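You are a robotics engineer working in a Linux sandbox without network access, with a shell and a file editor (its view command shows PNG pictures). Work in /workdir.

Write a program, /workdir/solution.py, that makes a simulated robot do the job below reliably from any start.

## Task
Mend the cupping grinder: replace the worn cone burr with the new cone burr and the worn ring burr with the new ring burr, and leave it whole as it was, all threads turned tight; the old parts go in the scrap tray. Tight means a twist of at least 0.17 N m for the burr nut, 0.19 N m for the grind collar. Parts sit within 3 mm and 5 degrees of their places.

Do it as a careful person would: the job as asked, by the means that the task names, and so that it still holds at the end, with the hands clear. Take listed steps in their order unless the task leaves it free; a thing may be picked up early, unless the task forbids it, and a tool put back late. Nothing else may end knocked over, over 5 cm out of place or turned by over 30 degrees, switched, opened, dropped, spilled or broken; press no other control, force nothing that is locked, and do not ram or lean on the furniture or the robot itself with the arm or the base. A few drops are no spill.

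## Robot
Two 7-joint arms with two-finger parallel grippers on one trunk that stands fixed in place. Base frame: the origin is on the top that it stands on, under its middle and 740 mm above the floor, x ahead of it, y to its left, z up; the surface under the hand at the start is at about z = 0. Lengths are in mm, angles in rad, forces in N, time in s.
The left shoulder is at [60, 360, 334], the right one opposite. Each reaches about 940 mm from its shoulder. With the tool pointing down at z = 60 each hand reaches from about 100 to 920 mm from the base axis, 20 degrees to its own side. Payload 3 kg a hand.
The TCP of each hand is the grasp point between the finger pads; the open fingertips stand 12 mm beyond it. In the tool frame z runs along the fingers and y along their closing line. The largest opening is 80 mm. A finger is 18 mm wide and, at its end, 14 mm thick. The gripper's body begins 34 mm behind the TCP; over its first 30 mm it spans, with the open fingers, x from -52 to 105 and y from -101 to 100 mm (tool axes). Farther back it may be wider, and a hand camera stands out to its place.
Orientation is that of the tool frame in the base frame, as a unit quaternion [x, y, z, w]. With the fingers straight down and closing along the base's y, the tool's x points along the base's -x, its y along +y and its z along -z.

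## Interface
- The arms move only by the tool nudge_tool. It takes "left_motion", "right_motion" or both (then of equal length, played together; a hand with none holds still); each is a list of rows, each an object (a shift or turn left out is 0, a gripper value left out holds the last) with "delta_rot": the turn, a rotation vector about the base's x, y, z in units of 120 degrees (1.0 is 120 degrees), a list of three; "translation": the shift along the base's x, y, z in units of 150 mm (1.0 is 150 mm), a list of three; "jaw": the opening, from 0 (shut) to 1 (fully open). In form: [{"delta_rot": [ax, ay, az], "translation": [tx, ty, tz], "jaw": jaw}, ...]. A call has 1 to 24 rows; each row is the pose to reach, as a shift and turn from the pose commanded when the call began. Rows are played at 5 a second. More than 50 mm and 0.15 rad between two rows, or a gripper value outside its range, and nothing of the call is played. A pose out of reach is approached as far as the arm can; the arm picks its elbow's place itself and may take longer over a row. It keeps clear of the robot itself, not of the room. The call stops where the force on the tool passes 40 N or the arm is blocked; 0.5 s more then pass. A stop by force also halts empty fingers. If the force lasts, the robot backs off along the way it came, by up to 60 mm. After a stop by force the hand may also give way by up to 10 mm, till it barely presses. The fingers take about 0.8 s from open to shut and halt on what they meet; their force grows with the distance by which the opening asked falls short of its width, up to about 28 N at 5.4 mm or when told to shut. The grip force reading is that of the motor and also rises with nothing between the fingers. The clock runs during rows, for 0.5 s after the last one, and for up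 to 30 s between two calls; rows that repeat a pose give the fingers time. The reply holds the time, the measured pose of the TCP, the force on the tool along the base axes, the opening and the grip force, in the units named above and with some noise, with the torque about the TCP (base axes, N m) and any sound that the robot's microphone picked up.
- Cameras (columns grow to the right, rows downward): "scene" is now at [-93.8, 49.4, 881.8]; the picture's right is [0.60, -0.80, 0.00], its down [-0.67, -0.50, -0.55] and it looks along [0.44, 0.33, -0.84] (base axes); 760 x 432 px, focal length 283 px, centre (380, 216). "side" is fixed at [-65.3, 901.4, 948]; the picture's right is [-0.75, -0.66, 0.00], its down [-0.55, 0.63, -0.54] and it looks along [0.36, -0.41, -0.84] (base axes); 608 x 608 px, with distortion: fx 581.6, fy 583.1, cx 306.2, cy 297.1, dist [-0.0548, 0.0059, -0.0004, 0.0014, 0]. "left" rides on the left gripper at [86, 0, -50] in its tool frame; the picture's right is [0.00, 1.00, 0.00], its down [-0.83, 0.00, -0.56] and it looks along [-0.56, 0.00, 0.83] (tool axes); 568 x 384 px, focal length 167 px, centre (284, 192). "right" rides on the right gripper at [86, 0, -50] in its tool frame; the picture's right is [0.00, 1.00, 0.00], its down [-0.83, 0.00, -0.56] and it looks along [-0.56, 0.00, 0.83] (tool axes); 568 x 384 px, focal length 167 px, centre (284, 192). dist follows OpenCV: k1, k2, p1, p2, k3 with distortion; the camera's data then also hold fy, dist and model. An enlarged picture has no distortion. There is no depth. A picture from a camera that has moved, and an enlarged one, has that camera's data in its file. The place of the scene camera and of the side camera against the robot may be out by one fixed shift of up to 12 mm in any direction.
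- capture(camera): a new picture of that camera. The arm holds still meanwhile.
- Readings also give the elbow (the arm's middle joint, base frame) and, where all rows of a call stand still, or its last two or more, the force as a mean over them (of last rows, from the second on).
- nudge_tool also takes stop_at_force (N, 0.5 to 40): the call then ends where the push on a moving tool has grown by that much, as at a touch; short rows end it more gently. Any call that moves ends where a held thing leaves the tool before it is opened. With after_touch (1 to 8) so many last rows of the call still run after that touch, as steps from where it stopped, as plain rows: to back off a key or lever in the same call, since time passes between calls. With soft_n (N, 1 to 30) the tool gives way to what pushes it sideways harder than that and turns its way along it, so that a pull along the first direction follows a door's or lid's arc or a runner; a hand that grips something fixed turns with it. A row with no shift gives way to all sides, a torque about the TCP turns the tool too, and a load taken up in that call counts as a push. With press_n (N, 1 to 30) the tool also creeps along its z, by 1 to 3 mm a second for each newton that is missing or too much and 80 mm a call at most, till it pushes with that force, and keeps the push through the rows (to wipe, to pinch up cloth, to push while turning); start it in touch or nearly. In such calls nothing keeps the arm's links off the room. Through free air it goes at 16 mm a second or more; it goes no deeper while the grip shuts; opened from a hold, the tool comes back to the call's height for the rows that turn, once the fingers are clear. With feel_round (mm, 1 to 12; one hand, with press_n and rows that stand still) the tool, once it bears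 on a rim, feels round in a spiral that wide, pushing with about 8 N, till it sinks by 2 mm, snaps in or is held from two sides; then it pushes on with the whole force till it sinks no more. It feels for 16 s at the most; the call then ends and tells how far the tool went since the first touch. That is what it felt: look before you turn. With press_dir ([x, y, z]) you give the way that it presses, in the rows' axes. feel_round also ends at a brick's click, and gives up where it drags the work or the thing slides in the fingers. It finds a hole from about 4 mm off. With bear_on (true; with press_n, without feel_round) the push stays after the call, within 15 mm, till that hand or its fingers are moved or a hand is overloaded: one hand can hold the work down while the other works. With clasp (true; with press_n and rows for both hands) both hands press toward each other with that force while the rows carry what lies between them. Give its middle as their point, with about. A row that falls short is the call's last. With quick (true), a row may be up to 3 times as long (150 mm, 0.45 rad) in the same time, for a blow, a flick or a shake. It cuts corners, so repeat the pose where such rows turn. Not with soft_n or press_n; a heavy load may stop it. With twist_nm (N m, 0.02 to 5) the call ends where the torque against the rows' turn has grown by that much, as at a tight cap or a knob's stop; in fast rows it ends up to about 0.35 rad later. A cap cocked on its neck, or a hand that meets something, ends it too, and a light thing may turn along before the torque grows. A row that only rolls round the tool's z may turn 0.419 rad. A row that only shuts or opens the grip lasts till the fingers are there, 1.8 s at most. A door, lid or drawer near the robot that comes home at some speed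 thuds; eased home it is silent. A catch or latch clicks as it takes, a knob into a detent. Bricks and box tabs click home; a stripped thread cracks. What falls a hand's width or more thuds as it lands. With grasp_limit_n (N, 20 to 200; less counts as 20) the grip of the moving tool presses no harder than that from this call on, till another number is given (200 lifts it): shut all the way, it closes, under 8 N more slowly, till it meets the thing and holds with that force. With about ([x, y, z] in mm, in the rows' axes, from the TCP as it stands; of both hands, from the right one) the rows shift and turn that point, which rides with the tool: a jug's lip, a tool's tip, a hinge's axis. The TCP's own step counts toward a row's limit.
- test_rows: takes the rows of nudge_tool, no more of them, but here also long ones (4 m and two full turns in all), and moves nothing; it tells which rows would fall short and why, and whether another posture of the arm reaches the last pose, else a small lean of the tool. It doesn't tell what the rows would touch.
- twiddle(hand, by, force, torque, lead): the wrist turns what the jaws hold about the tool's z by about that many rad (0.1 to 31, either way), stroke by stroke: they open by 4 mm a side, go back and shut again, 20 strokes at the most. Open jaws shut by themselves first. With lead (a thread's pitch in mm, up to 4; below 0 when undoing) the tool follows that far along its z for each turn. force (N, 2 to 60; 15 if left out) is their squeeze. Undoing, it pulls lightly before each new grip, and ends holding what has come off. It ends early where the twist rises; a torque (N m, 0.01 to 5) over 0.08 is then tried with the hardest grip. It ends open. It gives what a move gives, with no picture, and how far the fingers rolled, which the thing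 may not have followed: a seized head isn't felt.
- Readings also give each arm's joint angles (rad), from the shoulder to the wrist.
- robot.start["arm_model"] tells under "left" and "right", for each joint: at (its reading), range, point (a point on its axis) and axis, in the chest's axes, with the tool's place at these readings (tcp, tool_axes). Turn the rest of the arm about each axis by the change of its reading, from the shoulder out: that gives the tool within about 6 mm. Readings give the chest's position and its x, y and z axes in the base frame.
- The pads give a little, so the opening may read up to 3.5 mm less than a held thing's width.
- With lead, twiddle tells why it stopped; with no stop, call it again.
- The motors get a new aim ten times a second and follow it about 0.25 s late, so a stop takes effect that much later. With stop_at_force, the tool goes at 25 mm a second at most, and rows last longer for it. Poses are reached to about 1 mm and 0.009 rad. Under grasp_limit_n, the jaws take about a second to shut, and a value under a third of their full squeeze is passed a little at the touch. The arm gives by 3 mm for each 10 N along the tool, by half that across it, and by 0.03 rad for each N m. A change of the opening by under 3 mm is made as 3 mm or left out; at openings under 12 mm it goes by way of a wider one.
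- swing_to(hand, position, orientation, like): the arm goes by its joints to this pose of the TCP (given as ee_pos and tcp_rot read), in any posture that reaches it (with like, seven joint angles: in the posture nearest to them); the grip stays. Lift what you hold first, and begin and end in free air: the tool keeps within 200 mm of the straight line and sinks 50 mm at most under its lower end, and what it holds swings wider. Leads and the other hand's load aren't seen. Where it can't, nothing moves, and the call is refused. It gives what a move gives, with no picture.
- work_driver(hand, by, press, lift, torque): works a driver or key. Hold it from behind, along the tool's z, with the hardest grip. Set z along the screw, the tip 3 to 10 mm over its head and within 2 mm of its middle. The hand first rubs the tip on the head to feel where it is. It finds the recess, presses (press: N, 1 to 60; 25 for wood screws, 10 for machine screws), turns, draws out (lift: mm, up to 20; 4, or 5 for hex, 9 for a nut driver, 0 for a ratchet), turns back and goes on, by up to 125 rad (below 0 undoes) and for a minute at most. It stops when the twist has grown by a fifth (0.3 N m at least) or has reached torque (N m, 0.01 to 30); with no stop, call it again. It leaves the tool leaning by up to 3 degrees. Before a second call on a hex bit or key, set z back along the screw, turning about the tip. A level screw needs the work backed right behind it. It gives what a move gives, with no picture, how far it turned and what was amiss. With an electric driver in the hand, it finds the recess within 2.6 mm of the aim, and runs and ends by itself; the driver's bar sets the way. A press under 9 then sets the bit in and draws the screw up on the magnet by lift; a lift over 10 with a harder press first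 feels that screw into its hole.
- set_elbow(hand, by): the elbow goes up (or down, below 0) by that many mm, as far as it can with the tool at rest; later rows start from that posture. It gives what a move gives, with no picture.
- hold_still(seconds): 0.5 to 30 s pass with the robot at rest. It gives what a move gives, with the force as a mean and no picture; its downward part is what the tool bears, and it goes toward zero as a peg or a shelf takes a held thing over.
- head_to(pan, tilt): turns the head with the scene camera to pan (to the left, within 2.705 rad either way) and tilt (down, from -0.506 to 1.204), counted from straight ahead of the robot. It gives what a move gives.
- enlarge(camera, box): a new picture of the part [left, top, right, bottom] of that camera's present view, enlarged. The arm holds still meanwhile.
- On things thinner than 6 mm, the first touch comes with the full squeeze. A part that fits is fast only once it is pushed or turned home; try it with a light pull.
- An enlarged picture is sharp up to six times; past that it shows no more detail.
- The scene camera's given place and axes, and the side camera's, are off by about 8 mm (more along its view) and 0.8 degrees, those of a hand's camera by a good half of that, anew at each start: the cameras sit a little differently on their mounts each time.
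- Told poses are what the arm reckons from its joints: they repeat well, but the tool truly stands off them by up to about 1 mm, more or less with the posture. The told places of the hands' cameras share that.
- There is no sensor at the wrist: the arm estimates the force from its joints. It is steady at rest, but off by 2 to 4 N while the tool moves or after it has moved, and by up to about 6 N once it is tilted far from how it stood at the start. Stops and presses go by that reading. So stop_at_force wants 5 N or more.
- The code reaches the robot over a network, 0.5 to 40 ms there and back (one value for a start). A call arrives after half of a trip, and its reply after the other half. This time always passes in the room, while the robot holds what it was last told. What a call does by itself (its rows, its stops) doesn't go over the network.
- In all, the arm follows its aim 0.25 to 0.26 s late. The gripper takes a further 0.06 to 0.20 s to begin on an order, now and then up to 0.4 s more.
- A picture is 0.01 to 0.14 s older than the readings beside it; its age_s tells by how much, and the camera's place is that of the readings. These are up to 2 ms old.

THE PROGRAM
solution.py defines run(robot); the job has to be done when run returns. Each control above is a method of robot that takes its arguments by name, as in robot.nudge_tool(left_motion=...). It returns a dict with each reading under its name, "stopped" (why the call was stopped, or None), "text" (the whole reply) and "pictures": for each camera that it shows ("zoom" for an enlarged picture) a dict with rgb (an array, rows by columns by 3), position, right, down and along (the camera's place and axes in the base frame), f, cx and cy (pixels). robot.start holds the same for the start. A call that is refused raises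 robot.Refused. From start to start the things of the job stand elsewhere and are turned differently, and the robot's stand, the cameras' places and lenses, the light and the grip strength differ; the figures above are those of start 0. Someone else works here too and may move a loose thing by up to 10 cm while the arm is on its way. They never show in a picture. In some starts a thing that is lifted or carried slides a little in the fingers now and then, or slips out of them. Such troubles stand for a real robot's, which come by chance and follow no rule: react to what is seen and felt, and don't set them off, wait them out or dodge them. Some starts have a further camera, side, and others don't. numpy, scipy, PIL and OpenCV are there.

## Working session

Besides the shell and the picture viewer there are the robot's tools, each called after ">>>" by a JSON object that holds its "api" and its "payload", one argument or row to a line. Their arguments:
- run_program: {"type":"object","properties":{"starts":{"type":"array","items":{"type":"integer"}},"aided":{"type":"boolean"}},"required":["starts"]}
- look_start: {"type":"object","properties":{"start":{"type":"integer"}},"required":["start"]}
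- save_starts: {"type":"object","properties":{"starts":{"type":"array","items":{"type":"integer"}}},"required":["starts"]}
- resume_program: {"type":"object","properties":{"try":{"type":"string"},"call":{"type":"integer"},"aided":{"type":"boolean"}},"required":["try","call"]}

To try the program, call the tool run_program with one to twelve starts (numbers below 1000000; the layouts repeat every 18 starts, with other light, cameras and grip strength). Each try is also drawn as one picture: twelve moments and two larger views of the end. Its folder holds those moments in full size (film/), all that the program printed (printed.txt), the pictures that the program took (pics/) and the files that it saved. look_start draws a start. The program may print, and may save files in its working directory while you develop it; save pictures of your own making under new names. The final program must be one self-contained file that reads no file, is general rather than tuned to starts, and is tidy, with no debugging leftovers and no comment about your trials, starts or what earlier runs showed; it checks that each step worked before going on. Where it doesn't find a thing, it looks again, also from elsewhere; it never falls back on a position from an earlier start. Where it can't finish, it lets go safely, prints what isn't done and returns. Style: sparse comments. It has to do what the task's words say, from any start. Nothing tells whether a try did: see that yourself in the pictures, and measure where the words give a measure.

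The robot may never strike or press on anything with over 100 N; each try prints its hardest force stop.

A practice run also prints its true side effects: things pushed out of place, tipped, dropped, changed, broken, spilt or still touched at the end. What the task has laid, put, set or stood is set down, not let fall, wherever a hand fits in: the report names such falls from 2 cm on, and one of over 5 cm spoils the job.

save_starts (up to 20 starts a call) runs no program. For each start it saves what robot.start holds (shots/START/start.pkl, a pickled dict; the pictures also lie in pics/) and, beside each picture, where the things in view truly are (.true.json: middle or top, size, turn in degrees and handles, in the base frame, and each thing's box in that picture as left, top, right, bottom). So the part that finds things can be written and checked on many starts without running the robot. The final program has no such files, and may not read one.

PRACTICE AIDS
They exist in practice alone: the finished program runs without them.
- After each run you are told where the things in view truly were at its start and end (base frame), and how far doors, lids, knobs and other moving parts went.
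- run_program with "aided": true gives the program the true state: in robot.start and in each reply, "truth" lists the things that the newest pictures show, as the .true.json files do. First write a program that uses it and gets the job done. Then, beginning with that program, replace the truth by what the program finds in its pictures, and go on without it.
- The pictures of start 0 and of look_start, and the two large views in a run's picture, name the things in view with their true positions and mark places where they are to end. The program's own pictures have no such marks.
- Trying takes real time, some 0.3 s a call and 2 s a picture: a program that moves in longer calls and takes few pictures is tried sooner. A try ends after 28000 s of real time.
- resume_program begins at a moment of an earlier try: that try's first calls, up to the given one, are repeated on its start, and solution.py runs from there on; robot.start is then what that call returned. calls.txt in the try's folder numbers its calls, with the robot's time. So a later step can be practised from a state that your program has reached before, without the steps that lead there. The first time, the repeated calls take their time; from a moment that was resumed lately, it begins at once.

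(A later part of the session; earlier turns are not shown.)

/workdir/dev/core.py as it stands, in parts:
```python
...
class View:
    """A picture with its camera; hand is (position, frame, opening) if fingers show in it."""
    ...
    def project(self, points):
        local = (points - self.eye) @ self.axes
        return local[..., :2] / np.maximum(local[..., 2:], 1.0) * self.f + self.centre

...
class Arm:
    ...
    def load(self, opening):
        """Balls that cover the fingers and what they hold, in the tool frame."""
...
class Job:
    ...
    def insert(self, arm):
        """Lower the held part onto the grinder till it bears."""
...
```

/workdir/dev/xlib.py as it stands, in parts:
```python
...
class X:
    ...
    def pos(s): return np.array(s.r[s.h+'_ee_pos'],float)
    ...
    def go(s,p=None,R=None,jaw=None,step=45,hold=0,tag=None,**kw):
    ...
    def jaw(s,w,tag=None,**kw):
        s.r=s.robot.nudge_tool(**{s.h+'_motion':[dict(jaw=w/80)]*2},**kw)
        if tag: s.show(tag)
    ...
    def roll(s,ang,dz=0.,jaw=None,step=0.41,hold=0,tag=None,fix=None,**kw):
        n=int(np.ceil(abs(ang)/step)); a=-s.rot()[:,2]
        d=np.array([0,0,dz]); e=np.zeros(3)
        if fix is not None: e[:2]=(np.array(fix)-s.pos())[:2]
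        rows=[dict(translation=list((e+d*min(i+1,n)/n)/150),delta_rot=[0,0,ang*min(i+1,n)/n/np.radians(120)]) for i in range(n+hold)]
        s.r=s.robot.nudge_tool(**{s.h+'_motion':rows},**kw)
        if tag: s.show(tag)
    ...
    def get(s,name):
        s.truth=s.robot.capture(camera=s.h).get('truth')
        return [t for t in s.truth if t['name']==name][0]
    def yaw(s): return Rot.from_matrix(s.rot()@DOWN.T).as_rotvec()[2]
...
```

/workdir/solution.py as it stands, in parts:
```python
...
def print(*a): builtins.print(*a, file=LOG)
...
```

View /workdir/runs/015_start34/film/11_121s.png

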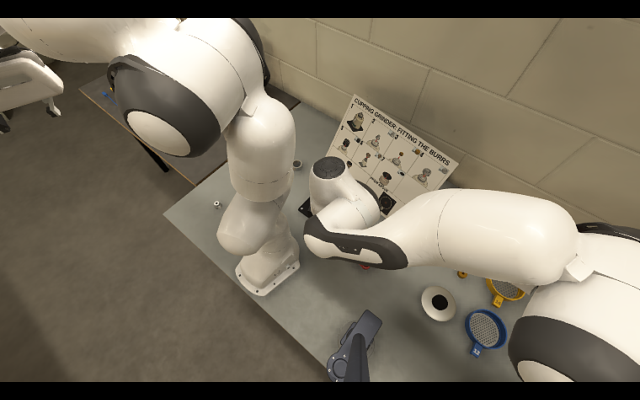

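```bash
cd /workdir && grep -l twiddle dev/*.py runs/*/solution.py; grep -h -i "twiddle" runs/*/calls.txt | head; ls runs; for f in dev/e5.py dev/e6.py dev/e7.py; do echo "--- $f"; cat $f; done
```

```text
dev/e2.py
dev/e3.py
runs/004_start7/solution.py
runs/006_start7/solution.py
76 126.0 s twiddle
76 126.0 s twiddle
82 195.7 s twiddle
123 305.6 s twiddle
002_start7
003_start7
004_start7
006_start7
007_start7
008_start7
009_start7
010_start7
011_start11
011_start13
011_start16
011_start4
012_start10
012_start6
012_start9
013_start19
013_start22
013_start25
013_start26
013_start29
013_start34
014_start19
014_start22
014_start25
014_start26
014_start29
014_start34
015_start19
015_start22
015_start25
015_start26
015_start29
015_start34
--- dev/e5.py
import time
def run(robot):
    x=X(robot); G=np.array([356,100,0.])
    def put(p,zt,w=50,up=200):
        x.go([x.pos()[0],x.pos()[1],up],step=10); x.go([p[0],p[1],up]);  x.go([p[0],p[1],zt+6])
        x.go([p[0],p[1],zt-8],step=4,stop_at_force=6)
        x.jaw(w); x.go([p[0],p[1],up])
    put([440,370],13.5)
    x.go(G+[0,0,200],down(0),jaw=28); x.to(G+[0,0,154],down(0),step=10); x.jaw(0)
    put([219,-175],29,w=26)
    x.go([330,-20,200]); x.go([380,200,220]); x.go([353,357,200]); x.to([353,357,25],down(0)); x.jaw(0)
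    x.go([353,357,200]); x.go(G+[0,0,200],down(0))
    x.to(G+[0,0,188],down(0))
    x.go(G+[0,0,150],step=4,stop_at_force=6)
    x.jaw(34); x.go(G+[0,0,200]); x.go([440,370,200]); x.go([440,370,50]); c=x.get('burr nut')['centre']
    x.to([c[0],c[1],14],down(0)); x.jaw(0); x.go([c[0],c[1],200]); x.go(G+[0,0,200]); x.roll(1.9-x.q7())
    x.to(G+[0,0,180],down(x.yaw()),tag='over'); x.zoom(G+[0,0,165],25); x.tr('burr nut')
    x.go(G+[0,0,165],step=2,stop_at_force=6,tag='in'); x.true('burr nut')
    x.screw(G,x.pos()[2]-0.5,1.25,22,'burr nut',9)
    for i in range(6):
        x.roll(-0.03,hold=1,tag='step')
    x.true('burr nut')
    x.jaw(60); x.show('open'); x.go(G+[0,0,200]); x.roll(-x.yaw()); x.go([371,287,200]); x.go([371,287,60],down(np.radians(-32+90)))
    x.to([371,287,24],down(np.radians(-32+90))); x.jaw(0,tag='ring'); x.go([371,287,200]); x.go(G+[0,0,200],down(0)); x.zoom(G+[0,0,190],40); x.tr('new ring')
--- dev/e6.py
def run(robot):
    x=X(robot); G=np.array([356,100,0.])
    x.seat(G,'burr nut',158,1.25,22)
    x.jaw(60); x.show('open'); x.go(G+[0,0,200]); x.roll(-x.yaw()+1e-3); x.go([371,287,200]); x.go([371,287,60],down(np.radians(58)))
    x.to([371,287,24],down(np.radians(58))); x.jaw(0); x.go([371,287,200]); x.go(G+[0,0,200],down(0)); x.zoom(G+[0,0,190],40); x.tr('new ring')
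    x.to(G+[0,0,195],down(np.pi/2)); x.zoom(G+[0,0,165],40); x.tr('new ring');x.to(G+[0,0,170],down(np.pi/2),step=8); x.zoom(G+[0,0,150],30)
    x.go(G+[0,0,148],step=4,stop_at_force=6,tag='ring in'); x.zoom(G+[0,0,145],30); x.tr('new ring')
    x.jaw(75); x.go(G+[0,0,230]); x.go([313,-120,230],down(0)); x.to([313,-120,34],down(0)); x.jaw(0); x.go([313,-120,230]); x.go(G+[0,0,230]); x.roll(1.9-x.q7())
    x.to(G+[0,0,205],down(x.yaw())); x.zoom(G+[0,0,180],45); x.tr('collar')
    x.go(G+[0,0,155],step=4,stop_at_force=6,tag='collar in'); x.true('collar')
    x.seat(G,'grind collar',143.5,2,58)
    x.jaw(80); x.go(G+[0,0,270]); x.roll(-x.yaw()+1e-3); x.go([421,-40.5,270],jaw=30); x.to([421,-40.5,77],down(0)); x.jaw(0); x.go([421,-40.5,270]); x.to(G+[0,42.5,255],down(0)); x.true('bean')
    x.go(G+[0,42.5,225],step=4,stop_at_force=6,tag='hopper in'); x.jaw(30); x.true('bean')
    x.go(G+[0,42.5,290]); x.go([199,0,290],jaw=50); x.go([199,0,60],down(0)); x.to([199,0,25],down(0)); x.jaw(0,tag='lid'); x.go([199,0,290]); x.to(G+[0,0,272],down(0)); x.true('lid')
    x.go(G+[0,0,250],step=4,stop_at_force=6,tag='lid in'); x.jaw(60); x.go(G+[0,0,330]); x.true('lid','bean','collar')
--- dev/e7.py
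import time
def run(robot):
    t0=time.time(); s=robot.start
    ch={h:Chain(s['arm_model'][h],np.array(s['chest position'])) for h in('left','right')}
    G=np.array([t for t in s['truth'] if t['name']=='grind collar'][0]['centre'])*[1,1,0]
    def swing(x,q,show=False):
        _,_,p,R=ch[x.h].forward(q); t=x.r['time']; q0=np.array(x.r[x.h+'_joint angles'])
        try: x.r=robot.swing_to(hand=x.h,position=list(p[0]),orientation=list(Rot.from_matrix(R[0]).as_quat()),like=list(q))
        except robot.Refused as e: print('refused',e); return
        if show: print('dq',q-q0,'dt %.1f'%(x.r['time']-t),'err',np.array(x.r[x.h+'_joint angles'])-q,x.pos()-p[0],x.r['stopped'])
    def best(h,p,R):
        c=ch[h]; q=c.inverse(np.array(p,float),R); return q[np.argmin(abs(q[:,4])+abs(q[:,2]))]
    r=X(robot,'right'); x=X(robot)
    q=best('left',[300,200,400],down(0)); swing(x,q)
    Rr=Rot.from_euler('x',np.radians(90)).as_matrix()@down(np.pi/2); Rr=Rot.from_euler('x',np.radians(-34)).as_matrix()@Rr
    c=ch['right']; qs=c.inverse(np.array([300,-230,490.]),Rr); swing(r,qs[np.argmin(abs(qs-c.q0).sum(1))])
    for y in (0,np.pi/2):
        swing(x,best('left',[300,200,400],down(y)),y>0); p=r.zoom(x.pos()+[0,0,130],190); print(p['position'],p['along'],p['f'],p['cx'],p['cy'])
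    print(robot.head_to(pan=0.3,tilt=1.1).keys())
    print(robot.test_rows(left_motion=[dict(translation=[0,0,-2.])]))
    print('real',t0%1000,time.time()%1000)
```

```bash
cd /workdir && cat dev/e2.py dev/e3.py | cut -c1-260; sed -n 60,103p dev/xlib.py | cut -c1-220; cat runs/004_start7/printed.txt | cut -c1-420 | tail -n 12;  cat runs/006_start7/printed.txt | cut -c1-420 | tail -n 22
```

```text
def run(robot):
    x=X(robot); G=np.array([356,100,0.])
    x.to(G+[0,42.5,270],down(0),jaw=30)
    x.to(G+[0,42.5,231],down(0),step=15,tag='at')
    x.jaw(0,tag='grip')
    x.zoom(G+[0,0,220],70)
    x.go(G+[0,42.5,260],step=5,tag='lift')
    x.go(G+[0,42.5,300],step=10,tag='lift')
    x.zoom(G+[0,0,250],80); x.tr('hopper')
    x.zoom(G+[0,0,220],100,cam='side')
    x.go([260,230+42.5,300]); x.go([260,272.5,110]); x.to([260,272.5,90],down(0))
    x.go([260,272.5,70],step=4,stop_at_force=6,tag='set')
    x.jaw(30,tag='open')
    x.go([260,272.5,140]); x.zoom([260,230,50],70); x.tr('hopper')
    x.go([260,272.5,230],jaw=80); x.to(G+[0,0,220],down(0))
    x.zoom(G+[0,0,155],40); x.tr('collar','nut','worn')
    x.to(G+[0,0,156],down(0),step=15,tag='at')
    x.jaw(0,tag='grip')
    x.zoom(G+[0,0,155],40)
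    x.r=robot.twiddle(hand='left',by=-12,force=40,lead=-1.5); x.show('tw')
    x.zoom(G+[0,0,155],40); x.tr('collar')
import time
def run(robot):
    x=X(robot); G=np.array([356,100,0.])
    def put(p,zt,w=80):
        x.go([G[0],G[1],230],step=10); x.go([p[0],p[1],230],down(0)); x.to([p[0],p[1],zt+10],down(0))
        x.go([p[0],p[1],zt-8],step=4,stop_at_force=6,tag='set')
        x.jaw(w); x.go([p[0],p[1],zt+45]); x.zoom([p[0],p[1],zt-5],35); x.tr('collar','nut','worn')
        x.go([p[0],p[1],230]); x.to(G+[0,0,190],down(0)); x.zoom(G+[0,0,145],32)
    x.to(G+[0,0,160],down(0),tag='at')
    t=time.time(); x.r=robot.twiddle(hand='left',by=-12,force=40,lead=-2); x.show('tw'); print(time.time()-t)
    x.zoom(G+[0,0,155],40); x.tr('collar')
    if x.r['left_opening']>62: return
    put([380,-60],33)
    x.to(G+[0,0,152],down(np.pi/2),tag='at ring'); x.zoom(G+[0,0,145],35); x.jaw(0,tag='grip'); x.zoom(G+[0,0,145],35)
    put([300,-120],23)
    x.jaw(40); x.to(G+[0,0,164],down(0),tag='at nut'); 
    t=time.time(); x.r=robot.twiddle(hand='left',by=-31,force=30,lead=-1.5); x.show('tw'); print(time.time()-t)
    x.zoom(G+[0,0,155],25); x.tr('nut')
        if tag: s.show(tag)
    def true(s,*names):
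        s.truth=s.robot.capture(camera=s.h).get('truth'); s.tr(*names)
    def unscrew(s,G,z,pitch,w,name):
        for k in range(8):
            s.roll(-3.3-s.q7()); s.go([G[0],G[1],z]); s.go([G[0],G[1],z],tag='ready')
            s.jaw(0,tag='grip')
            a=1.75-s.q7(); s.roll(a,dz=pitch*a/6.283,tag='turned'); z+=pitch*a/6.283
            z0=s.pos()[2]; s.rel([0,0,4],n=2,hold=2,tag='pull'); s.true(name)
            if s.pos()[2]-z0>2.8: return
            s.rel([0,0,-4]); s.jaw(w+10)
    def get(s,name):
        s.truth=s.robot.capture(camera=s.h).get('truth')
        return [t for t in s.truth if t['name']==name][0]
    def yaw(s): return Rot.from_matrix(s.rot()@DOWN.T).as_rotvec()[2]
    def screw(s,G,z,pitch,w,name,n,tw=0.3):
        for k in range(n):
            if k:
                s.jaw(w+10); s.roll(1.9-s.q7(),fix=G); s.go([G[0],G[1],z]); s.jaw(0)
            a=-3.4-s.q7(); s.roll(a,dz=pitch*a/6.283-(1.2 if k else 0),twist_nm=tw,tag='turned'); z+=pitch*a/6.283
            s.true(name)
            if s.r['stopped']: return

    def seat(s,G,name,zseat,pitch,w):
        z=s.pos()[2]; first=True
        for k in range(9):
            if not first or s.q7()<0:
                s.jaw(w+10); s.roll(1.9-s.q7(),fix=G); s.go([G[0],G[1],z]); s.jaw(0)
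            first=False
            while s.q7()>-2.8:
                t=s.get(name); left=t['centre'][2]-zseat
                a=max(-3.3-s.q7(),-(left-0.5)/pitch*6.283) if left>0.6 else -0.4
                y0=t['yaw']; 
                if left>0.6: s.roll(a,dz=pitch*a/6.283-0.3)
                else: s.roll(a,step=0.1,dz=pitch*a/6.283,twist_nm=0.5)
                t=s.get(name); r=s.r
                turned=(t['yaw']-y0-np.degrees(a)+180)%360-180
                print(f"a={a:.2f} lag={turned:.0f} yaw={t['yaw']} z={t['centre'][2]} tcp={s.pos()[2]} F={r['left_contact_force']} T={r['left_torque']} {(r['stopped'] or '')[:60]}",[l for l in r['text'].split('\n') if 'he
                z=s.pos()[2]
                if left<0.6 and (r['stopped'] or turned>15): break
            else: continue
            break
        for i in range(5):
            s.roll(-0.06,hold=1); t=s.get(name); print('step',round(np.degrees(s.yaw()),1),t['yaw'],s.r['left_torque'],s.r['left_opening'],[l for l in s.r['text'].split('\n') if 'heard' in l])
set t=50.2 p=[266.1, 270.2, 231.4] rv=[0.34 1.15 0.46] F=[-0.1, -2.8, -1.5] T=[0.22, 0.27, 0.29] o=2.0 g=28.0 q7=1.297 stop= ['left hand out of reach, approached as far as the arm can: row 2 (row 2: joint 2, 4 at its end (1 is at the shoulder); short by 4.0 mm and 0.0 rad)']
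open t=51.5 p=[266.1, 270.2, 231.4] rv=[0.34 1.15 0.46] F=[-0.2, -2.8, -0.9] T=[0.19, 0.26, 0.31] o=30.0 g=0.3 q7=1.297 stop= ['heard: thud']
    bean hopper [224.0, 249.0, 36.0] [88.0, 88.0, 84.0] -103.0 64 [-35.0, 107.0]
    hopper lid [199.0, 0.0, 14.0] [92.0, 92.0, 28.0] -91.0 0 [0.0, 28.0]
    burr nut [356.0, 100.0, 158.0] [22.0, 22.0, 14.0] -90.0 0 [151.0, 165.0]
    grind collar [356.0, 100.0, 144.0] [58.0, 58.0, 41.0] -90.0 0 [123.0, 164.0]
    worn cone burr [356.0, 100.0, 140.0] [28.0, 28.0, 22.0] -90.0 0 [129.0, 151.0]
    worn ring burr [356.0, 100.0, 140.0] [50.0, 43.0, 22.0] -90.0 0 [129.0, 151.0]
at t=58.2 p=[355.8, 100.0, 156.3] rv=[ 0.    0.11 -0.34] F=[-0.5, -2.5, -1.8] T=[0.09, 0.13, 0.26] o=80.1 g=0.1 q7=1.583 stop= []
grip t=59.9 p=[355.8, 100.0, 156.2] rv=[ 0.    0.11 -0.34] F=[-0.7, -2.5, -1.7] T=[0.08, 0.14, 0.24] o=57.7 g=27.8 q7=1.585 stop= []
tw t=126.0 p=[354.4, 100.4, 161.9] rv=[  0.    -0.58 -33.24] F=[0.8, -1.3, -0.7] T=[-0.07, 0.3, 0.17] o=72.8 g=0.1 q7=0.398 stop= ['fingers rolled: -12.008', 'strokes: 6']
    grind collar [356.0, 100.0, 148.0] [58.0, 58.0, 41.0] -123.0 0 [127.0, 168.0]
at t=129.5 p=[356.7, 99.8, 160.7] rv=[-0.46  0.34 -0.34] F=[-0.9, -2.8, -0.8] T=[0.25, 0.0, 0.16] o=72.8 g=0.2 q7=0.887 stop= []
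tw t=195.7 p=[326.2, 125.3, 160.7] rv=[ -0.59   0.82 -41.22] F=[-0.7, -0.9, 0.9] T=[0.12, 0.25, 0.35] o=0.0 g=14.6 q7=0.037 stop=the grip shut on nothing ['fingers rolled: -8.255', 'strokes: 6', 'stopped: the grip shut on nothing']
90.27999019622803
    grind collar [356.0, 100.0, 150.0] [58.0, 58.0, 41.0] -97.0 0 [129.0, 170.0]
set t=200.6 p=[319.9, 101.6, 163.6] rv=[  2.21   5.23 -32.42] F=[-3.3, 2.3, 0.5] T=[-0.05, 0.15, 0.37] o=0.8 g=0.5 q7=0.225 stop=stopped in row 2 (left hand): the force on the tool changed by as much ['stops so far: 4, the hardest at 57 N']
    burr nut [356.0, 100.0, 158.0] [22.0, 22.0, 14.0] -90.0 0 [151.0, 165.0]
    grind collar [362.0, 96.0, 153.0] [58.0, 58.0, 41.0] -95.0 20 [121.0, 185.0]
    worn ring burr [357.0, 99.0, 140.0] [50.0, 43.0, 22.0] -90.0 0 [129.0, 151.0]
at ring t=211.6 p=[355.9, 100.6, 152.2] rv=[ 0.   -0.13 89.68] F=[0.1, -1.5, -0.3] T=[0.01, 0.28, 0.1] o=80.1 g=0.0 q7=2.068 stop= ['stops so far: 6, the hardest at 57 N']
grip t=213.4 p=[355.8, 100.5, 152.2] rv=[ 0.   -0.13 89.68] F=[-0.4, -1.8, -0.5] T=[0.07, 0.26, 0.01] o=58.8 g=28.2 q7=2.068 stop= ['stops so far: 6, the hardest at 57 N']
set t=222.6 p=[299.9, -120.5, 20.1] rv=[ 0.34  0.11 -0.34] F=[0.2, -1.2, -1.9] T=[-0.09, 0.32, 0.24] o=58.8 g=27.8 q7=1.642 stop=stopped in row 5 (left hand): the force on the tool changed by as much ['stops so far: 6, the hardest at 57 N']
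    burr nut [356.0, 100.0, 158.0] [22.0, 22.0, 14.0] -90.0 0 [151.0, 165.0]
    grind collar [296.0, -120.0, 21.0] [58.0, 58.0, 41.0] 167.0 0 [0.0, 41.0]
    thumb nut [426.0, -410.0, 7.0] [27.0, 27.0, 14.0] -90.0 0 [0.0, 14.0]
at nut t=231.7 p=[356.5, 100.3, 163.9] rv=[ 0.    0.23 -0.11] F=[0.8, -0.8, -1.0] T=[-0.14, 0.34, -0.03] o=39.8 g=0.1 q7=0.522 stop= ['stops so far: 6, the hardest at 57 N']
tw t=305.6 p=[355.4, 100.1, 168.0] rv=[  0.26   0.13 100.55] F=[-0.4, -1.6, -2.1] T=[0.03, 0.41, 0.13] o=35.0 g=0.1 q7=2.084 stop= ['stops so far: 6, the hardest at 57 N', 'fingers rolled: -17.453', 'strokes: 7']
131.3305869102478
    burr nut [356.0, 100.0, 161.0] [22.0, 22.0, 14.0] -170.0 0 [154.0, 168.0]
```

```bash
cd /workdir && sed -n '300,308p' runs/015_start19/calls.txt; cat > dev/e8.py <<'E'
def run(robot):
    x=X(robot,'right'); G=np.array([306.3,50,0.]); name='burr nut'
    def line(tag):
        t=x.get(name); r=x.r
        print(tag,'hand %.0f'%np.degrees(x.yaw()),'nut',t['yaw'],'Tz',r['right_torque'][2],'o',r['right_opening'],'g',r['right_grip_force'],'Fz',r['right_contact_force'][2],(r['stopped'] or '')[:40],[l for l in r['text'].split('\n') if 'heard' in l])
    line('start')
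    for k in range(3):
        if k: x.jaw(36); x.roll(2.4); x.go([G[0],G[1],165]); x.jaw(0)
        for i in range(6):
            y0=x.get(name)['yaw']; x.roll(-0.4,dz=-0.08,step=0.1); line('roll')
            if abs((x.get(name)['yaw']-y0+180)%360-180)<12: break
        else: continue
        break
    for i in range(12):
        x.roll(-0.05,hold=1); line('fine')
    x.jaw(36); line('open'); x.jaw(0); line('shut')
    t=x.r['time']; x.r=robot.twiddle(hand='right',by=3,torque=0.25,lead=1.25); line('twiddle'); print(x.r['time']-t,x.r['text'][-330:])
    x.jaw(0); line('shut')
    for i in range(14):
        x.roll(0.04,hold=1); line('undo')
    x.roll(2); line('undone')
    t=x.r['time']; x.r=robot.twiddle(hand='right',by=6,torque=0.25,lead=1.25); line('twiddle'); print(x.r['time']-t,x.r['text'][-330:], x.pos())
E
cat dev/xlib.py dev/e8.py > solution.py
```

```text
300 454.6 s nudge_tool
301 457.3 s nudge_tool
302 459.8 s nudge_tool
303 460.9 s nudge_tool
304 464.0 s nudge_tool
305 464.7 s nudge_tool
306 466.0 s nudge_tool
307 471.3 s nudge_tool
308 476.6 s nudge_tool
```

>>> {"api": "resume_program", "payload": {
  "try": "015_start19",
  "call": 307,
  "aided": true
}}

```text
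start 19: the program ran to its end; ended at 575 s after 130 calls; force stops 0; side effects: none; picture: runs/016_start19/film.png
truly, at the start (base frame, mm): new cone burr middle [297.0, 242.0, 11.0], turned 117.0 degrees; new ring burr middle [221.0, 179.0, 11.0], turned -25.0 degrees; bean hopper middle [306.0, 50.0, 196.0], turned -90.0 degrees; hopper lid middle [306.0, 50.0, 245.0], turned -90.0 degrees; grind collar middle [306.0, 50.0, 144.0], turned -90.0 degrees; scrap tray top [237.0, -217.0, 4.0], turned -59.0 degrees; grinder leaflet middle [522.0, 153.0, 133.0], turned -100.0 degrees
truly, at the end (base frame, mm): new cone burr middle [306.0, 50.0, 140.0], turned 103.0 degrees; new ring burr middle [221.0, 179.0, 11.0], turned -25.0 degrees; bean hopper middle [306.0, -90.0, 42.0], turned 74.0 degrees; hopper lid middle [405.0, -169.0, 14.0], turned -165.0 degrees; burr nut middle [306.0, 50.0, 158.0], turned -116.0 degrees; grind collar middle [366.0, 190.0, 21.0], turned -119.0 degrees; worn cone burr middle [221.0, -191.0, 15.0], turned 165.0 degrees; worn ring burr middle [243.0, -241.0, 15.0], turned 135.0 degrees; scrap tray top [237.0, -217.0, 4.0], turned -59.0 degrees; grinder leaflet middle [522.0, 153.0, 133.0], turned -100.0 degrees; scrap tray middle [237.0, -217.0, 11.0], turned -59.0 degrees
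 61 nut -118.0 Tz 0.14 o 21.8 g 27.3 Fz -0.2  []
fine hand 58 nut -118.0 Tz 0.24 o 22.1 g 27.4 Fz -2.0  []
fine hand 55 nut -118.0 Tz 0.18 o 22.1 g 27.1 Fz -1.6  []
fine hand 52 nut -119.0 Tz 0.1 o 22.3 g 26.1 Fz -0.4  []
fine hand 50 nut -119.0 Tz -0.02 o 22.3 g 26.5 Fz -1.6  []
fine hand 47 nut -119.0 Tz 0.06 o 22.5 g 27.1 Fz -0.2  []
fine hand 44 nut -119.0 Tz 0.0 o 22.5 g 26.9 Fz -0.5  []
fine hand 41 nut -119.0 Tz -0.05 o 22.3 g 26.9 Fz 0.6  []
fine hand 38 nut -119.0 Tz 0.02 o 22.1 g 27.6 Fz 0.3  []
fine hand 35 nut -119.0 Tz -0.09 o 22.1 g 26.8 Fz -1.5  []
open hand 35 nut -119.0 Tz 0.02 o 35.9 g 0.0 Fz -1.5  []
shut hand 35 nut -119.0 Tz -0.02 o 21.8 g 27.3 Fz -1.4  []
twiddle hand 43 nut -118.0 Tz -0.03 o 35.7 g 0.0 Fz -0.5  []
27.40000000000009 [-0.15, -0.05, -0.03]
right_opening: 35.7
right_grip_force: 0.0
right_joint angles: [0.567, 0.089, 0.457, 2.464, -0.068, 0.6, 0.33]
right_elbow: [126.0, -275.2, 642.1]
chest position: [-0.1, 0.2, 333.9]
chest axes: [[1.0, 0.0, 0.0], [0.0, 1.0, 0.0], [0.0, 0.0, 1.0]]
head pan, tilt: [0.152, 1.145]
fingers rolled: 3.002
strokes: 3
shut hand 43 nut -118.0 Tz 0.03 o 22.3 g 27.1 Fz -0.3  []
undo hand 45 nut -118.0 Tz -0.14 o 22.5 g 27.0 Fz -0.7  []
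undo hand 47 nut -118.0 Tz -0.09 o 22.5 g 27.0 Fz 0.4  []
undo hand 50 nut -118.0 Tz -0.07 o 22.5 g 26.8 Fz -0.5  []
undo hand 52 nut -118.0 Tz -0.08 o 22.3 g 27.3 Fz 0.9  []
undo hand 54 nut -118.0 Tz -0.25 o 22.3 g 26.6 Fz -0.3  []
undo hand 57 nut -118.0 Tz -0.05 o 22.1 g 26.5 Fz -1.2  []
undo hand 59 nut -118.0 Tz 0.02 o 21.8 g 27.2 Fz -0.5  []
undo hand 61 nut -118.0 Tz -0.03 o 21.8 g 26.6 Fz 0.0  []
undo hand 63 nut -117.0 Tz -0.24 o 21.8 g 27.3 Fz -0.4  []
undo hand 66 nut -116.0 Tz -0.16 o 21.8 g 27.1 Fz 0.1  []
undo hand 68 nut -113.0 Tz -0.22 o 21.8 g 26.9 Fz 0.4  []
undo hand 70 nut -111.0 Tz 0.0 o 21.8 g 27.1 Fz 1.6  []
undo hand 73 nut -109.0 Tz -0.12 o 21.8 g 26.9 Fz -0.4  []
undo hand 75 nut -107.0 Tz -0.12 o 21.8 g 27.2 Fz -1.6  []
undone hand -170 nut 8.0 Tz 0.03 o 21.8 g 26.6 Fz -0.7  []
twiddle hand 34 nut -116.0 Tz -0.04 o 34.9 g 0.2 Fz 0.1 the twist at the wrist rose to the torqu []
16.800000000000068 right_joint angles: [0.569, 0.087, 0.456, 2.471, -0.072, 0.588, 0.489]
right_elbow: [126.0, -274.9, 641.8]
chest position: [-0.1, 0.2, 333.9]
chest axes: [[1.0, 0.0, 0.0], [0.0, 1.0, 0.0], [0.0, 0.0, 1.0]]
head pan, tilt: [0.152, 1.145]
fingers rolled: 2.478
strokes: 3
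stopped: the twist at the wrist rose to the torque asked for [306.3  50.1 163.2]
```

```bash
cd /workdir && head -n 22 runs/016_start19/printed.txt | cut -c1-120
```

```text
start hand 115 nut 172.0 Tz -0.01 o 21.8 g 26.8 Fz 0.6  []
roll hand 92 nut 150.0 Tz 0.02 o 21.8 g 27.2 Fz -1.0  []
roll hand 69 nut 127.0 Tz 0.07 o 21.8 g 27.4 Fz 0.4  []
roll hand 46 nut 104.0 Tz 0.1 o 21.8 g 27.2 Fz -1.0  []
roll hand 24 nut 81.0 Tz -0.04 o 21.8 g 26.8 Fz -1.1  []
roll hand 1 nut 58.0 Tz 0.03 o 21.8 g 27.4 Fz -0.7  []
roll hand -22 nut 36.0 Tz 0.13 o 21.8 g 27.4 Fz -0.9  []
roll hand 92 nut 13.0 Tz 0.04 o 22.3 g 26.4 Fz -0.8  []
roll hand 69 nut -11.0 Tz -0.11 o 22.3 g 27.1 Fz -0.3  []
roll hand 47 nut -33.0 Tz 0.07 o 22.3 g 27.0 Fz 0.0  []
roll hand 23 nut -56.0 Tz 0.0 o 22.3 g 27.1 Fz -1.4  []
roll hand 1 nut -79.0 Tz -0.06 o 22.3 g 27.3 Fz -1.9  []
roll hand -22 nut -102.0 Tz 0.06 o 22.3 g 27.2 Fz 1.1  []
roll hand 93 nut -116.0 Tz 0.16 o 21.8 g 27.1 Fz 0.6  []
roll hand 69 nut -118.0 Tz -0.08 o 22.3 g 27.3 Fz -0.8  []
fine hand 66 nut -118.0 Tz -0.05 o 22.1 g 27.1 Fz -0.6  []
fine hand 64 nut -118.0 Tz 0.14 o 21.8 g 27.0 Fz -1.0  []
fine hand 61 nut -118.0 Tz 0.14 o 21.8 g 27.3 Fz -0.2  []
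fine hand 58 nut -118.0 Tz 0.24 o 22.1 g 27.4 Fz -2.0  []
fine hand 55 nut -118.0 Tz 0.18 o 22.1 g 27.1 Fz -1.6  []
fine hand 52 nut -119.0 Tz 0.1 o 22.3 g 26.1 Fz -0.4  []
fine hand 50 nut -119.0 Tz -0.02 o 22.3 g 26.5 Fz -1.6  []
```

```bash
cd /workdir && cat > dev/e8.py <<'E'
def run(robot):
    x=X(robot,'right'); G=np.array([306.3,50,0.]); name='burr nut'
    def T(n=1,s=0.5):
        out=[]
        for i in range(n): x.r=robot.hold_still(seconds=s); out.append(x.r['right_torque'][2])
        return out
    def nut(): return x.get(name)['yaw']
    def again():
        x.jaw(36); x.roll(np.radians(100)-x.yaw()); x.go([G[0],G[1],164.5]); x.jaw(0)
    print('nut',nut(),'noise',T(8),T(4,3))
    again()
    for i in range(12):
        x.roll(-0.045); print('step %.0f'%np.degrees(x.yaw()),x.r['right_torque'][2],T(3),x.r['right_opening'])
    for step in (0.03,0.1):
        for tw in (0.2,0.3,0.4):
            again(); y=x.yaw(); x.roll(-min(24*step,1.2),step=step,twist_nm=tw); print('step',step,'tw',tw,'went %.2f'%(y-x.yaw()),bool(x.r['stopped']),x.r['right_torque'][2],'nut',nut())
    for k in range(3):
        again(); x.roll(-3); print('fast',nut())
    for tw in (0.15,0.2,0.25,0.3,0.35,0.4):
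        x.jaw(36); x.roll(-x.yaw()+0.01); x.go([G[0],G[1],164.5]); x.jaw(0)
        y=x.yaw(); x.roll(0.48,step=0.02,twist_nm=tw); n=nut(); print('undo tw',tw,'went %.2f'%(y-x.yaw()),bool(x.r['stopped']),x.r['right_torque'][2],T(2),'nut',n)
        if n>-105: break
E
cat dev/xlib.py dev/e8.py > solution.py
```

```text
(no output)
```

>>> {"api": "resume_program", "payload": {
  "try": "016_start19",
  "call": 362,
  "aided": true
}}

```text
start 19: the program ran to its end; ended at 691 s after 168 calls; force stops 0; side effects: burr nut is still touched; picture: runs/017_start19/film.png
truly, at the start (base frame, mm): new cone burr middle [297.0, 242.0, 11.0], turned 117.0 degrees; new ring burr middle [221.0, 179.0, 11.0], turned -25.0 degrees; bean hopper middle [306.0, 50.0, 196.0], turned -90.0 degrees; hopper lid middle [306.0, 50.0, 245.0], turned -90.0 degrees; grind collar middle [306.0, 50.0, 144.0], turned -90.0 degrees; scrap tray top [237.0, -217.0, 4.0], turned -59.0 degrees; grinder leaflet middle [522.0, 153.0, 133.0], turned -100.0 degrees
truly, at the end (base frame, mm): new cone burr middle [306.0, 50.0, 140.0], turned 103.0 degrees; new ring burr middle [221.0, 179.0, 11.0], turned -25.0 degrees; bean hopper middle [306.0, -90.0, 42.0], turned 74.0 degrees; hopper lid middle [405.0, -169.0, 14.0], turned -165.0 degrees; burr nut middle [306.0, 50.0, 158.0], turned -119.0 degrees; grind collar middle [366.0, 190.0, 21.0], turned -119.0 degrees; worn cone burr middle [221.0, -191.0, 15.0], turned 165.0 degrees; worn ring burr middle [243.0, -241.0, 15.0], turned 135.0 degrees; scrap tray top [237.0, -217.0, 4.0], turned -59.0 degrees; grinder leaflet middle [522.0, 153.0, 133.0], turned -100.0 degrees; scrap tray middle [237.0, -217.0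, 11.0], turned -59.0 degrees
nut -102.0 noise [0.02, 0.02, 0.01, 0.01, 0.02, 0.01, 0.02, 0.02] [0.02, 0.02, 0.01, 0.01]
step 97 0.06 [0.04, 0.03, 0.03] 22.3
step 95 0.12 [0.08, 0.08, 0.08] 22.3
step 92 0.12 [0.06, 0.04, 0.04] 22.3
step 90 0.07 [-0.03, -0.04, -0.01] 22.3
step 87 0.11 [0.02, 0.01, -0.05] 22.3
step 85 0.2 [0.14, 0.13, 0.1] 22.5
step 82 0.18 [0.08, 0.08, 0.12] 22.5
step 79 0.13 [0.06, 0.02, 0.01] 22.5
step 77 0.13 [0.11, 0.09, 0.03] 22.3
step 74 0.0 [0.04, -0.05, -0.03] 22.3
step 71 -0.05 [-0.1, -0.1, -0.11] 22.1
step 69 0.07 [0.11, 0.03, 0.09] 21.8
step 0.03 tw 0.2 went 0.08 True -0.17 nut -114.0
step 0.03 tw 0.3 went 0.10 True -0.01 nut -114.0
step 0.03 tw 0.4 went 0.12 True 0.1 nut -116.0
step 0.1 tw 0.2 went 0.10 True -0.21 nut -116.0
step 0.1 tw 0.3 went 0.68 True 0.27 nut -117.0
step 0.1 tw 0.4 went 1.19 False 0.24 nut -118.0
fast -122.0
fast -124.0
fast -125.0
undo tw 0.15 went -0.00 True 0.02 [-0.01, -0.12] nut -124.0
undo tw 0.2 went -0.48 False -0.21 [-0.17, 0.03] nut -123.0
undo tw 0.25 went -0.47 False -0.28 [-0.21, -0.15] nut -122.0
undo tw 0.3 went -0.04 True -0.11 [-0.16, -0.14] nut -122.0
undo tw 0.35 went -0.48 False -0.09 [-0.05, -0.09] nut -120.0
undo tw 0.4 went -0.47 False -0.04 [-0.09, -0.02] nut -119.0
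```

```bash
cd /workdir && cat dev/v0.py dev/mont.py; cat > dev/t_base.py <<'E'
import sys; sys.path.insert(0,'dev')
from v0 import *
from core import *
import glob
ims=[]
for f,b in (('shots/0/pics/000_side.png',(60,360)),('runs/015_start34/pics/008_scene.png',(60,360)),('runs/015_start19/pics/006_scene.png',(60,-360))):
    try: p=load(f)
    except Exception as e: print(f,e); continue
    if isinstance(p,tuple): p=p[0]
    v=View(p); k=3; im=cv2.resize(p['rgb'],None,fx=k,fy=k,interpolation=cv2.INTER_CUBIC)
    for c,col in ((19,(255,0,0)),(-41,(0,200,0))):
        P=np.array([(b[0]+c+sx*113,b[1]+sy*95,0) for sx,sy in ((1,1),(1,-1),(-1,-1),(-1,1))],float)
        cv2.polylines(im,[np.int32((v.project(P)+.5)*k)],True,col,1)
    m=np.int32(v.project(np.array([*b,80.]))*k); x0=np.clip(m[0]-250,0,im.shape[1]-500); y0=np.clip(m[1]-250,0,im.shape[0]-500); ims.append(im[y0:y0+500,x0:x0+500])
cv2.imwrite('pics/m.png',np.hstack(ims)[...,::-1])
E
ls runs/015_start19/pics | grep scene; python3 dev/t_base.py
```

```text
import numpy as np, cv2, json, glob
from PIL import Image
from scipy.optimize import least_squares
from scipy.spatial.transform import Rotation as Rot
np.set_printoptions(precision=2, suppress=True, linewidth=160)
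def load(f):
    j=json.load(open(f[:-4]+'.json')); j={k:(np.array(v) if isinstance(v,list) else v) for k,v in j.items()}; j['rgb']=np.array(Image.open(f).convert('RGB')); return j
def cam(p,m):
    R=np.array([p['right'],p['down'],p['along']]).T; R=Rot.from_matrix(R).as_matrix()
    return p['position']+R@m[:3], R@Rot.from_rotvec(m[3:6]/100).as_matrix()
def pr(p,m,X):
    c,R=cam(p,m); d=(X-c)@R; return d[...,:2]/d[...,2:]*p['f']+[p['cx']-.5,p['cy']-.5]
def circ(c,r,z,a): return np.stack([c[0]+r*np.cos(a),c[1]+r*np.sin(a),z+0*a],-1)
def edges(p,m,c,r,z,k):
    a=np.linspace(0,2*np.pi,120,endpoint=False); u=pr(p,m,circ(c,r,z,a)); t=pr(p,m,circ(c,r,z,a+.01))-u; n=t[:,::-1]*[1,-1]; n/=np.linalg.norm(n,axis=1)[:,None]
    s=np.arange(-k,k+.1,.5); P=(u[:,None]+s[None,:,None]*n[:,None]).astype(np.float32)
    im=cv2.GaussianBlur(p['rgb'].astype(np.float32),(0,0),1); v=cv2.remap(im,P[...,0],P[...,1],cv2.INTER_LINEAR,borderValue=(np.nan,)*3)
    g=np.nan_to_num(np.linalg.norm(np.gradient(v,axis=1),axis=2)); i=g.argmax(1); ok=(g.max(1)>2.0)&(i>0)&(i<len(s)-1)
    return a[ok],P[np.arange(120),i][ok],n[ok]
import sys,glob,numpy as np
from PIL import Image,ImageDraw
def mont(files,cols=3,out='/workdir/pics/m.png',scale=1.0):
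    ims=[Image.open(f).convert('RGB') for f in files]
    w,h=[int(x*scale) for x in ims[0].size]
    rows=(len(ims)+cols-1)//cols
    M=Image.new('RGB',(w*cols,h*rows))
    for i,(im,f) in enumerate(zip(ims,files)):
        im=im.copy(); k=min(w/im.size[0],h/im.size[1]); im=im.resize((int(im.size[0]*k),int(im.size[1]*k)),Image.LANCZOS); ImageDraw.Draw(im).text((3,3),f.split('/')[-1],fill=(255,255,0)); M.paste(im,(i%cols*w,i//cols*h))
    M.save(out)
if __name__=='__main__':
    mont(sys.argv[3:],int(sys.argv[1]),scale=float(sys.argv[2]))
000_scene.json
000_scene.png
008_scene.json
008_scene.png
runs/015_start19/pics/006_scene.png [Errno 2] No such file or directory: 'runs/015_start19/pics/006_scene.json'
```

View /workdir/pics/m.png

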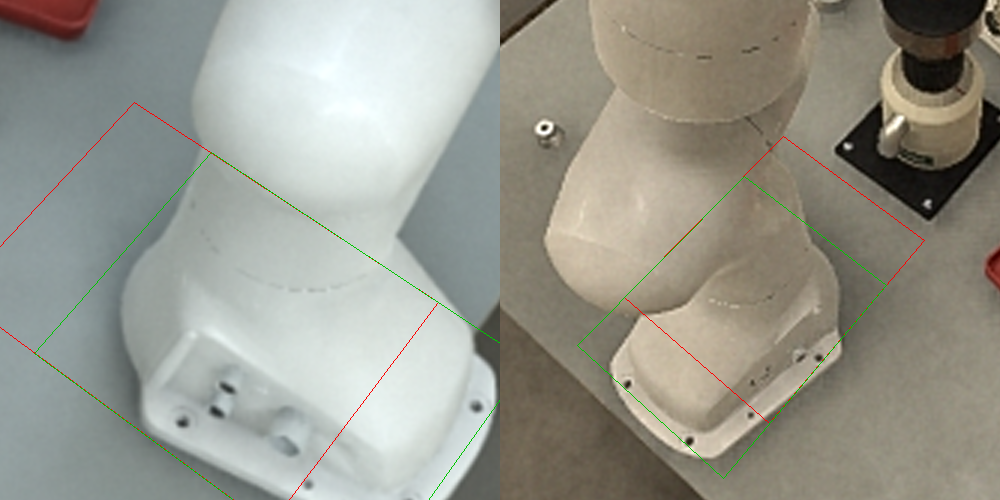

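```bash
cd /workdir && ls runs/015_start19/pics | grep png | head -30 | tr '\n' ' '; grep -n "enlarge\|capture" runs/015_start19/calls.txt | head -30 | cut -d: -f2 | cut -d' ' -f1 | tr '\n' ' '; echo; ls runs/015_start19/pics | grep png | tail -n 12 | tr '\n' ' '; grep -n "enlarge\|capture" runs/015_start19/calls.txt | tail -n 12 | cut -d: -f2 | cut -d' ' -f1 | tr '\n' ' '
```

```text
000_left.png 000_right.png 000_scene.png 000_side.png 008_scene.png 009_zoom.png 013_zoom.png 016_zoom.png 018_zoom.png 020_zoom.png 023_zoom.png 025_zoom.png 033_zoom.png 036_zoom.png 038_zoom.png 041_zoom.png 043_zoom.png 046_zoom.png 047_zoom.png 048_zoom.png 049_zoom.png 051_zoom.png 059_zoom.png 063_zoom.png 070_zoom.png 074_zoom.png 081_zoom.png 085_zoom.png 092_zoom.png 095_zoom.png 6 7 10 12 14 16 18 20 26 28 30 32 34 36 37 38 39 41 48 51 57 60 66 69 75 78 111 114 120 127 
248_zoom.png 251_zoom.png 258_zoom.png 261_zoom.png 267_zoom.png 276_zoom.png 283_zoom.png 286_zoom.png 294_zoom.png 298_zoom.png 305_zoom.png 312_zoom.png 214 217 223 226 232 240 246 249 257 260 267 272 
```

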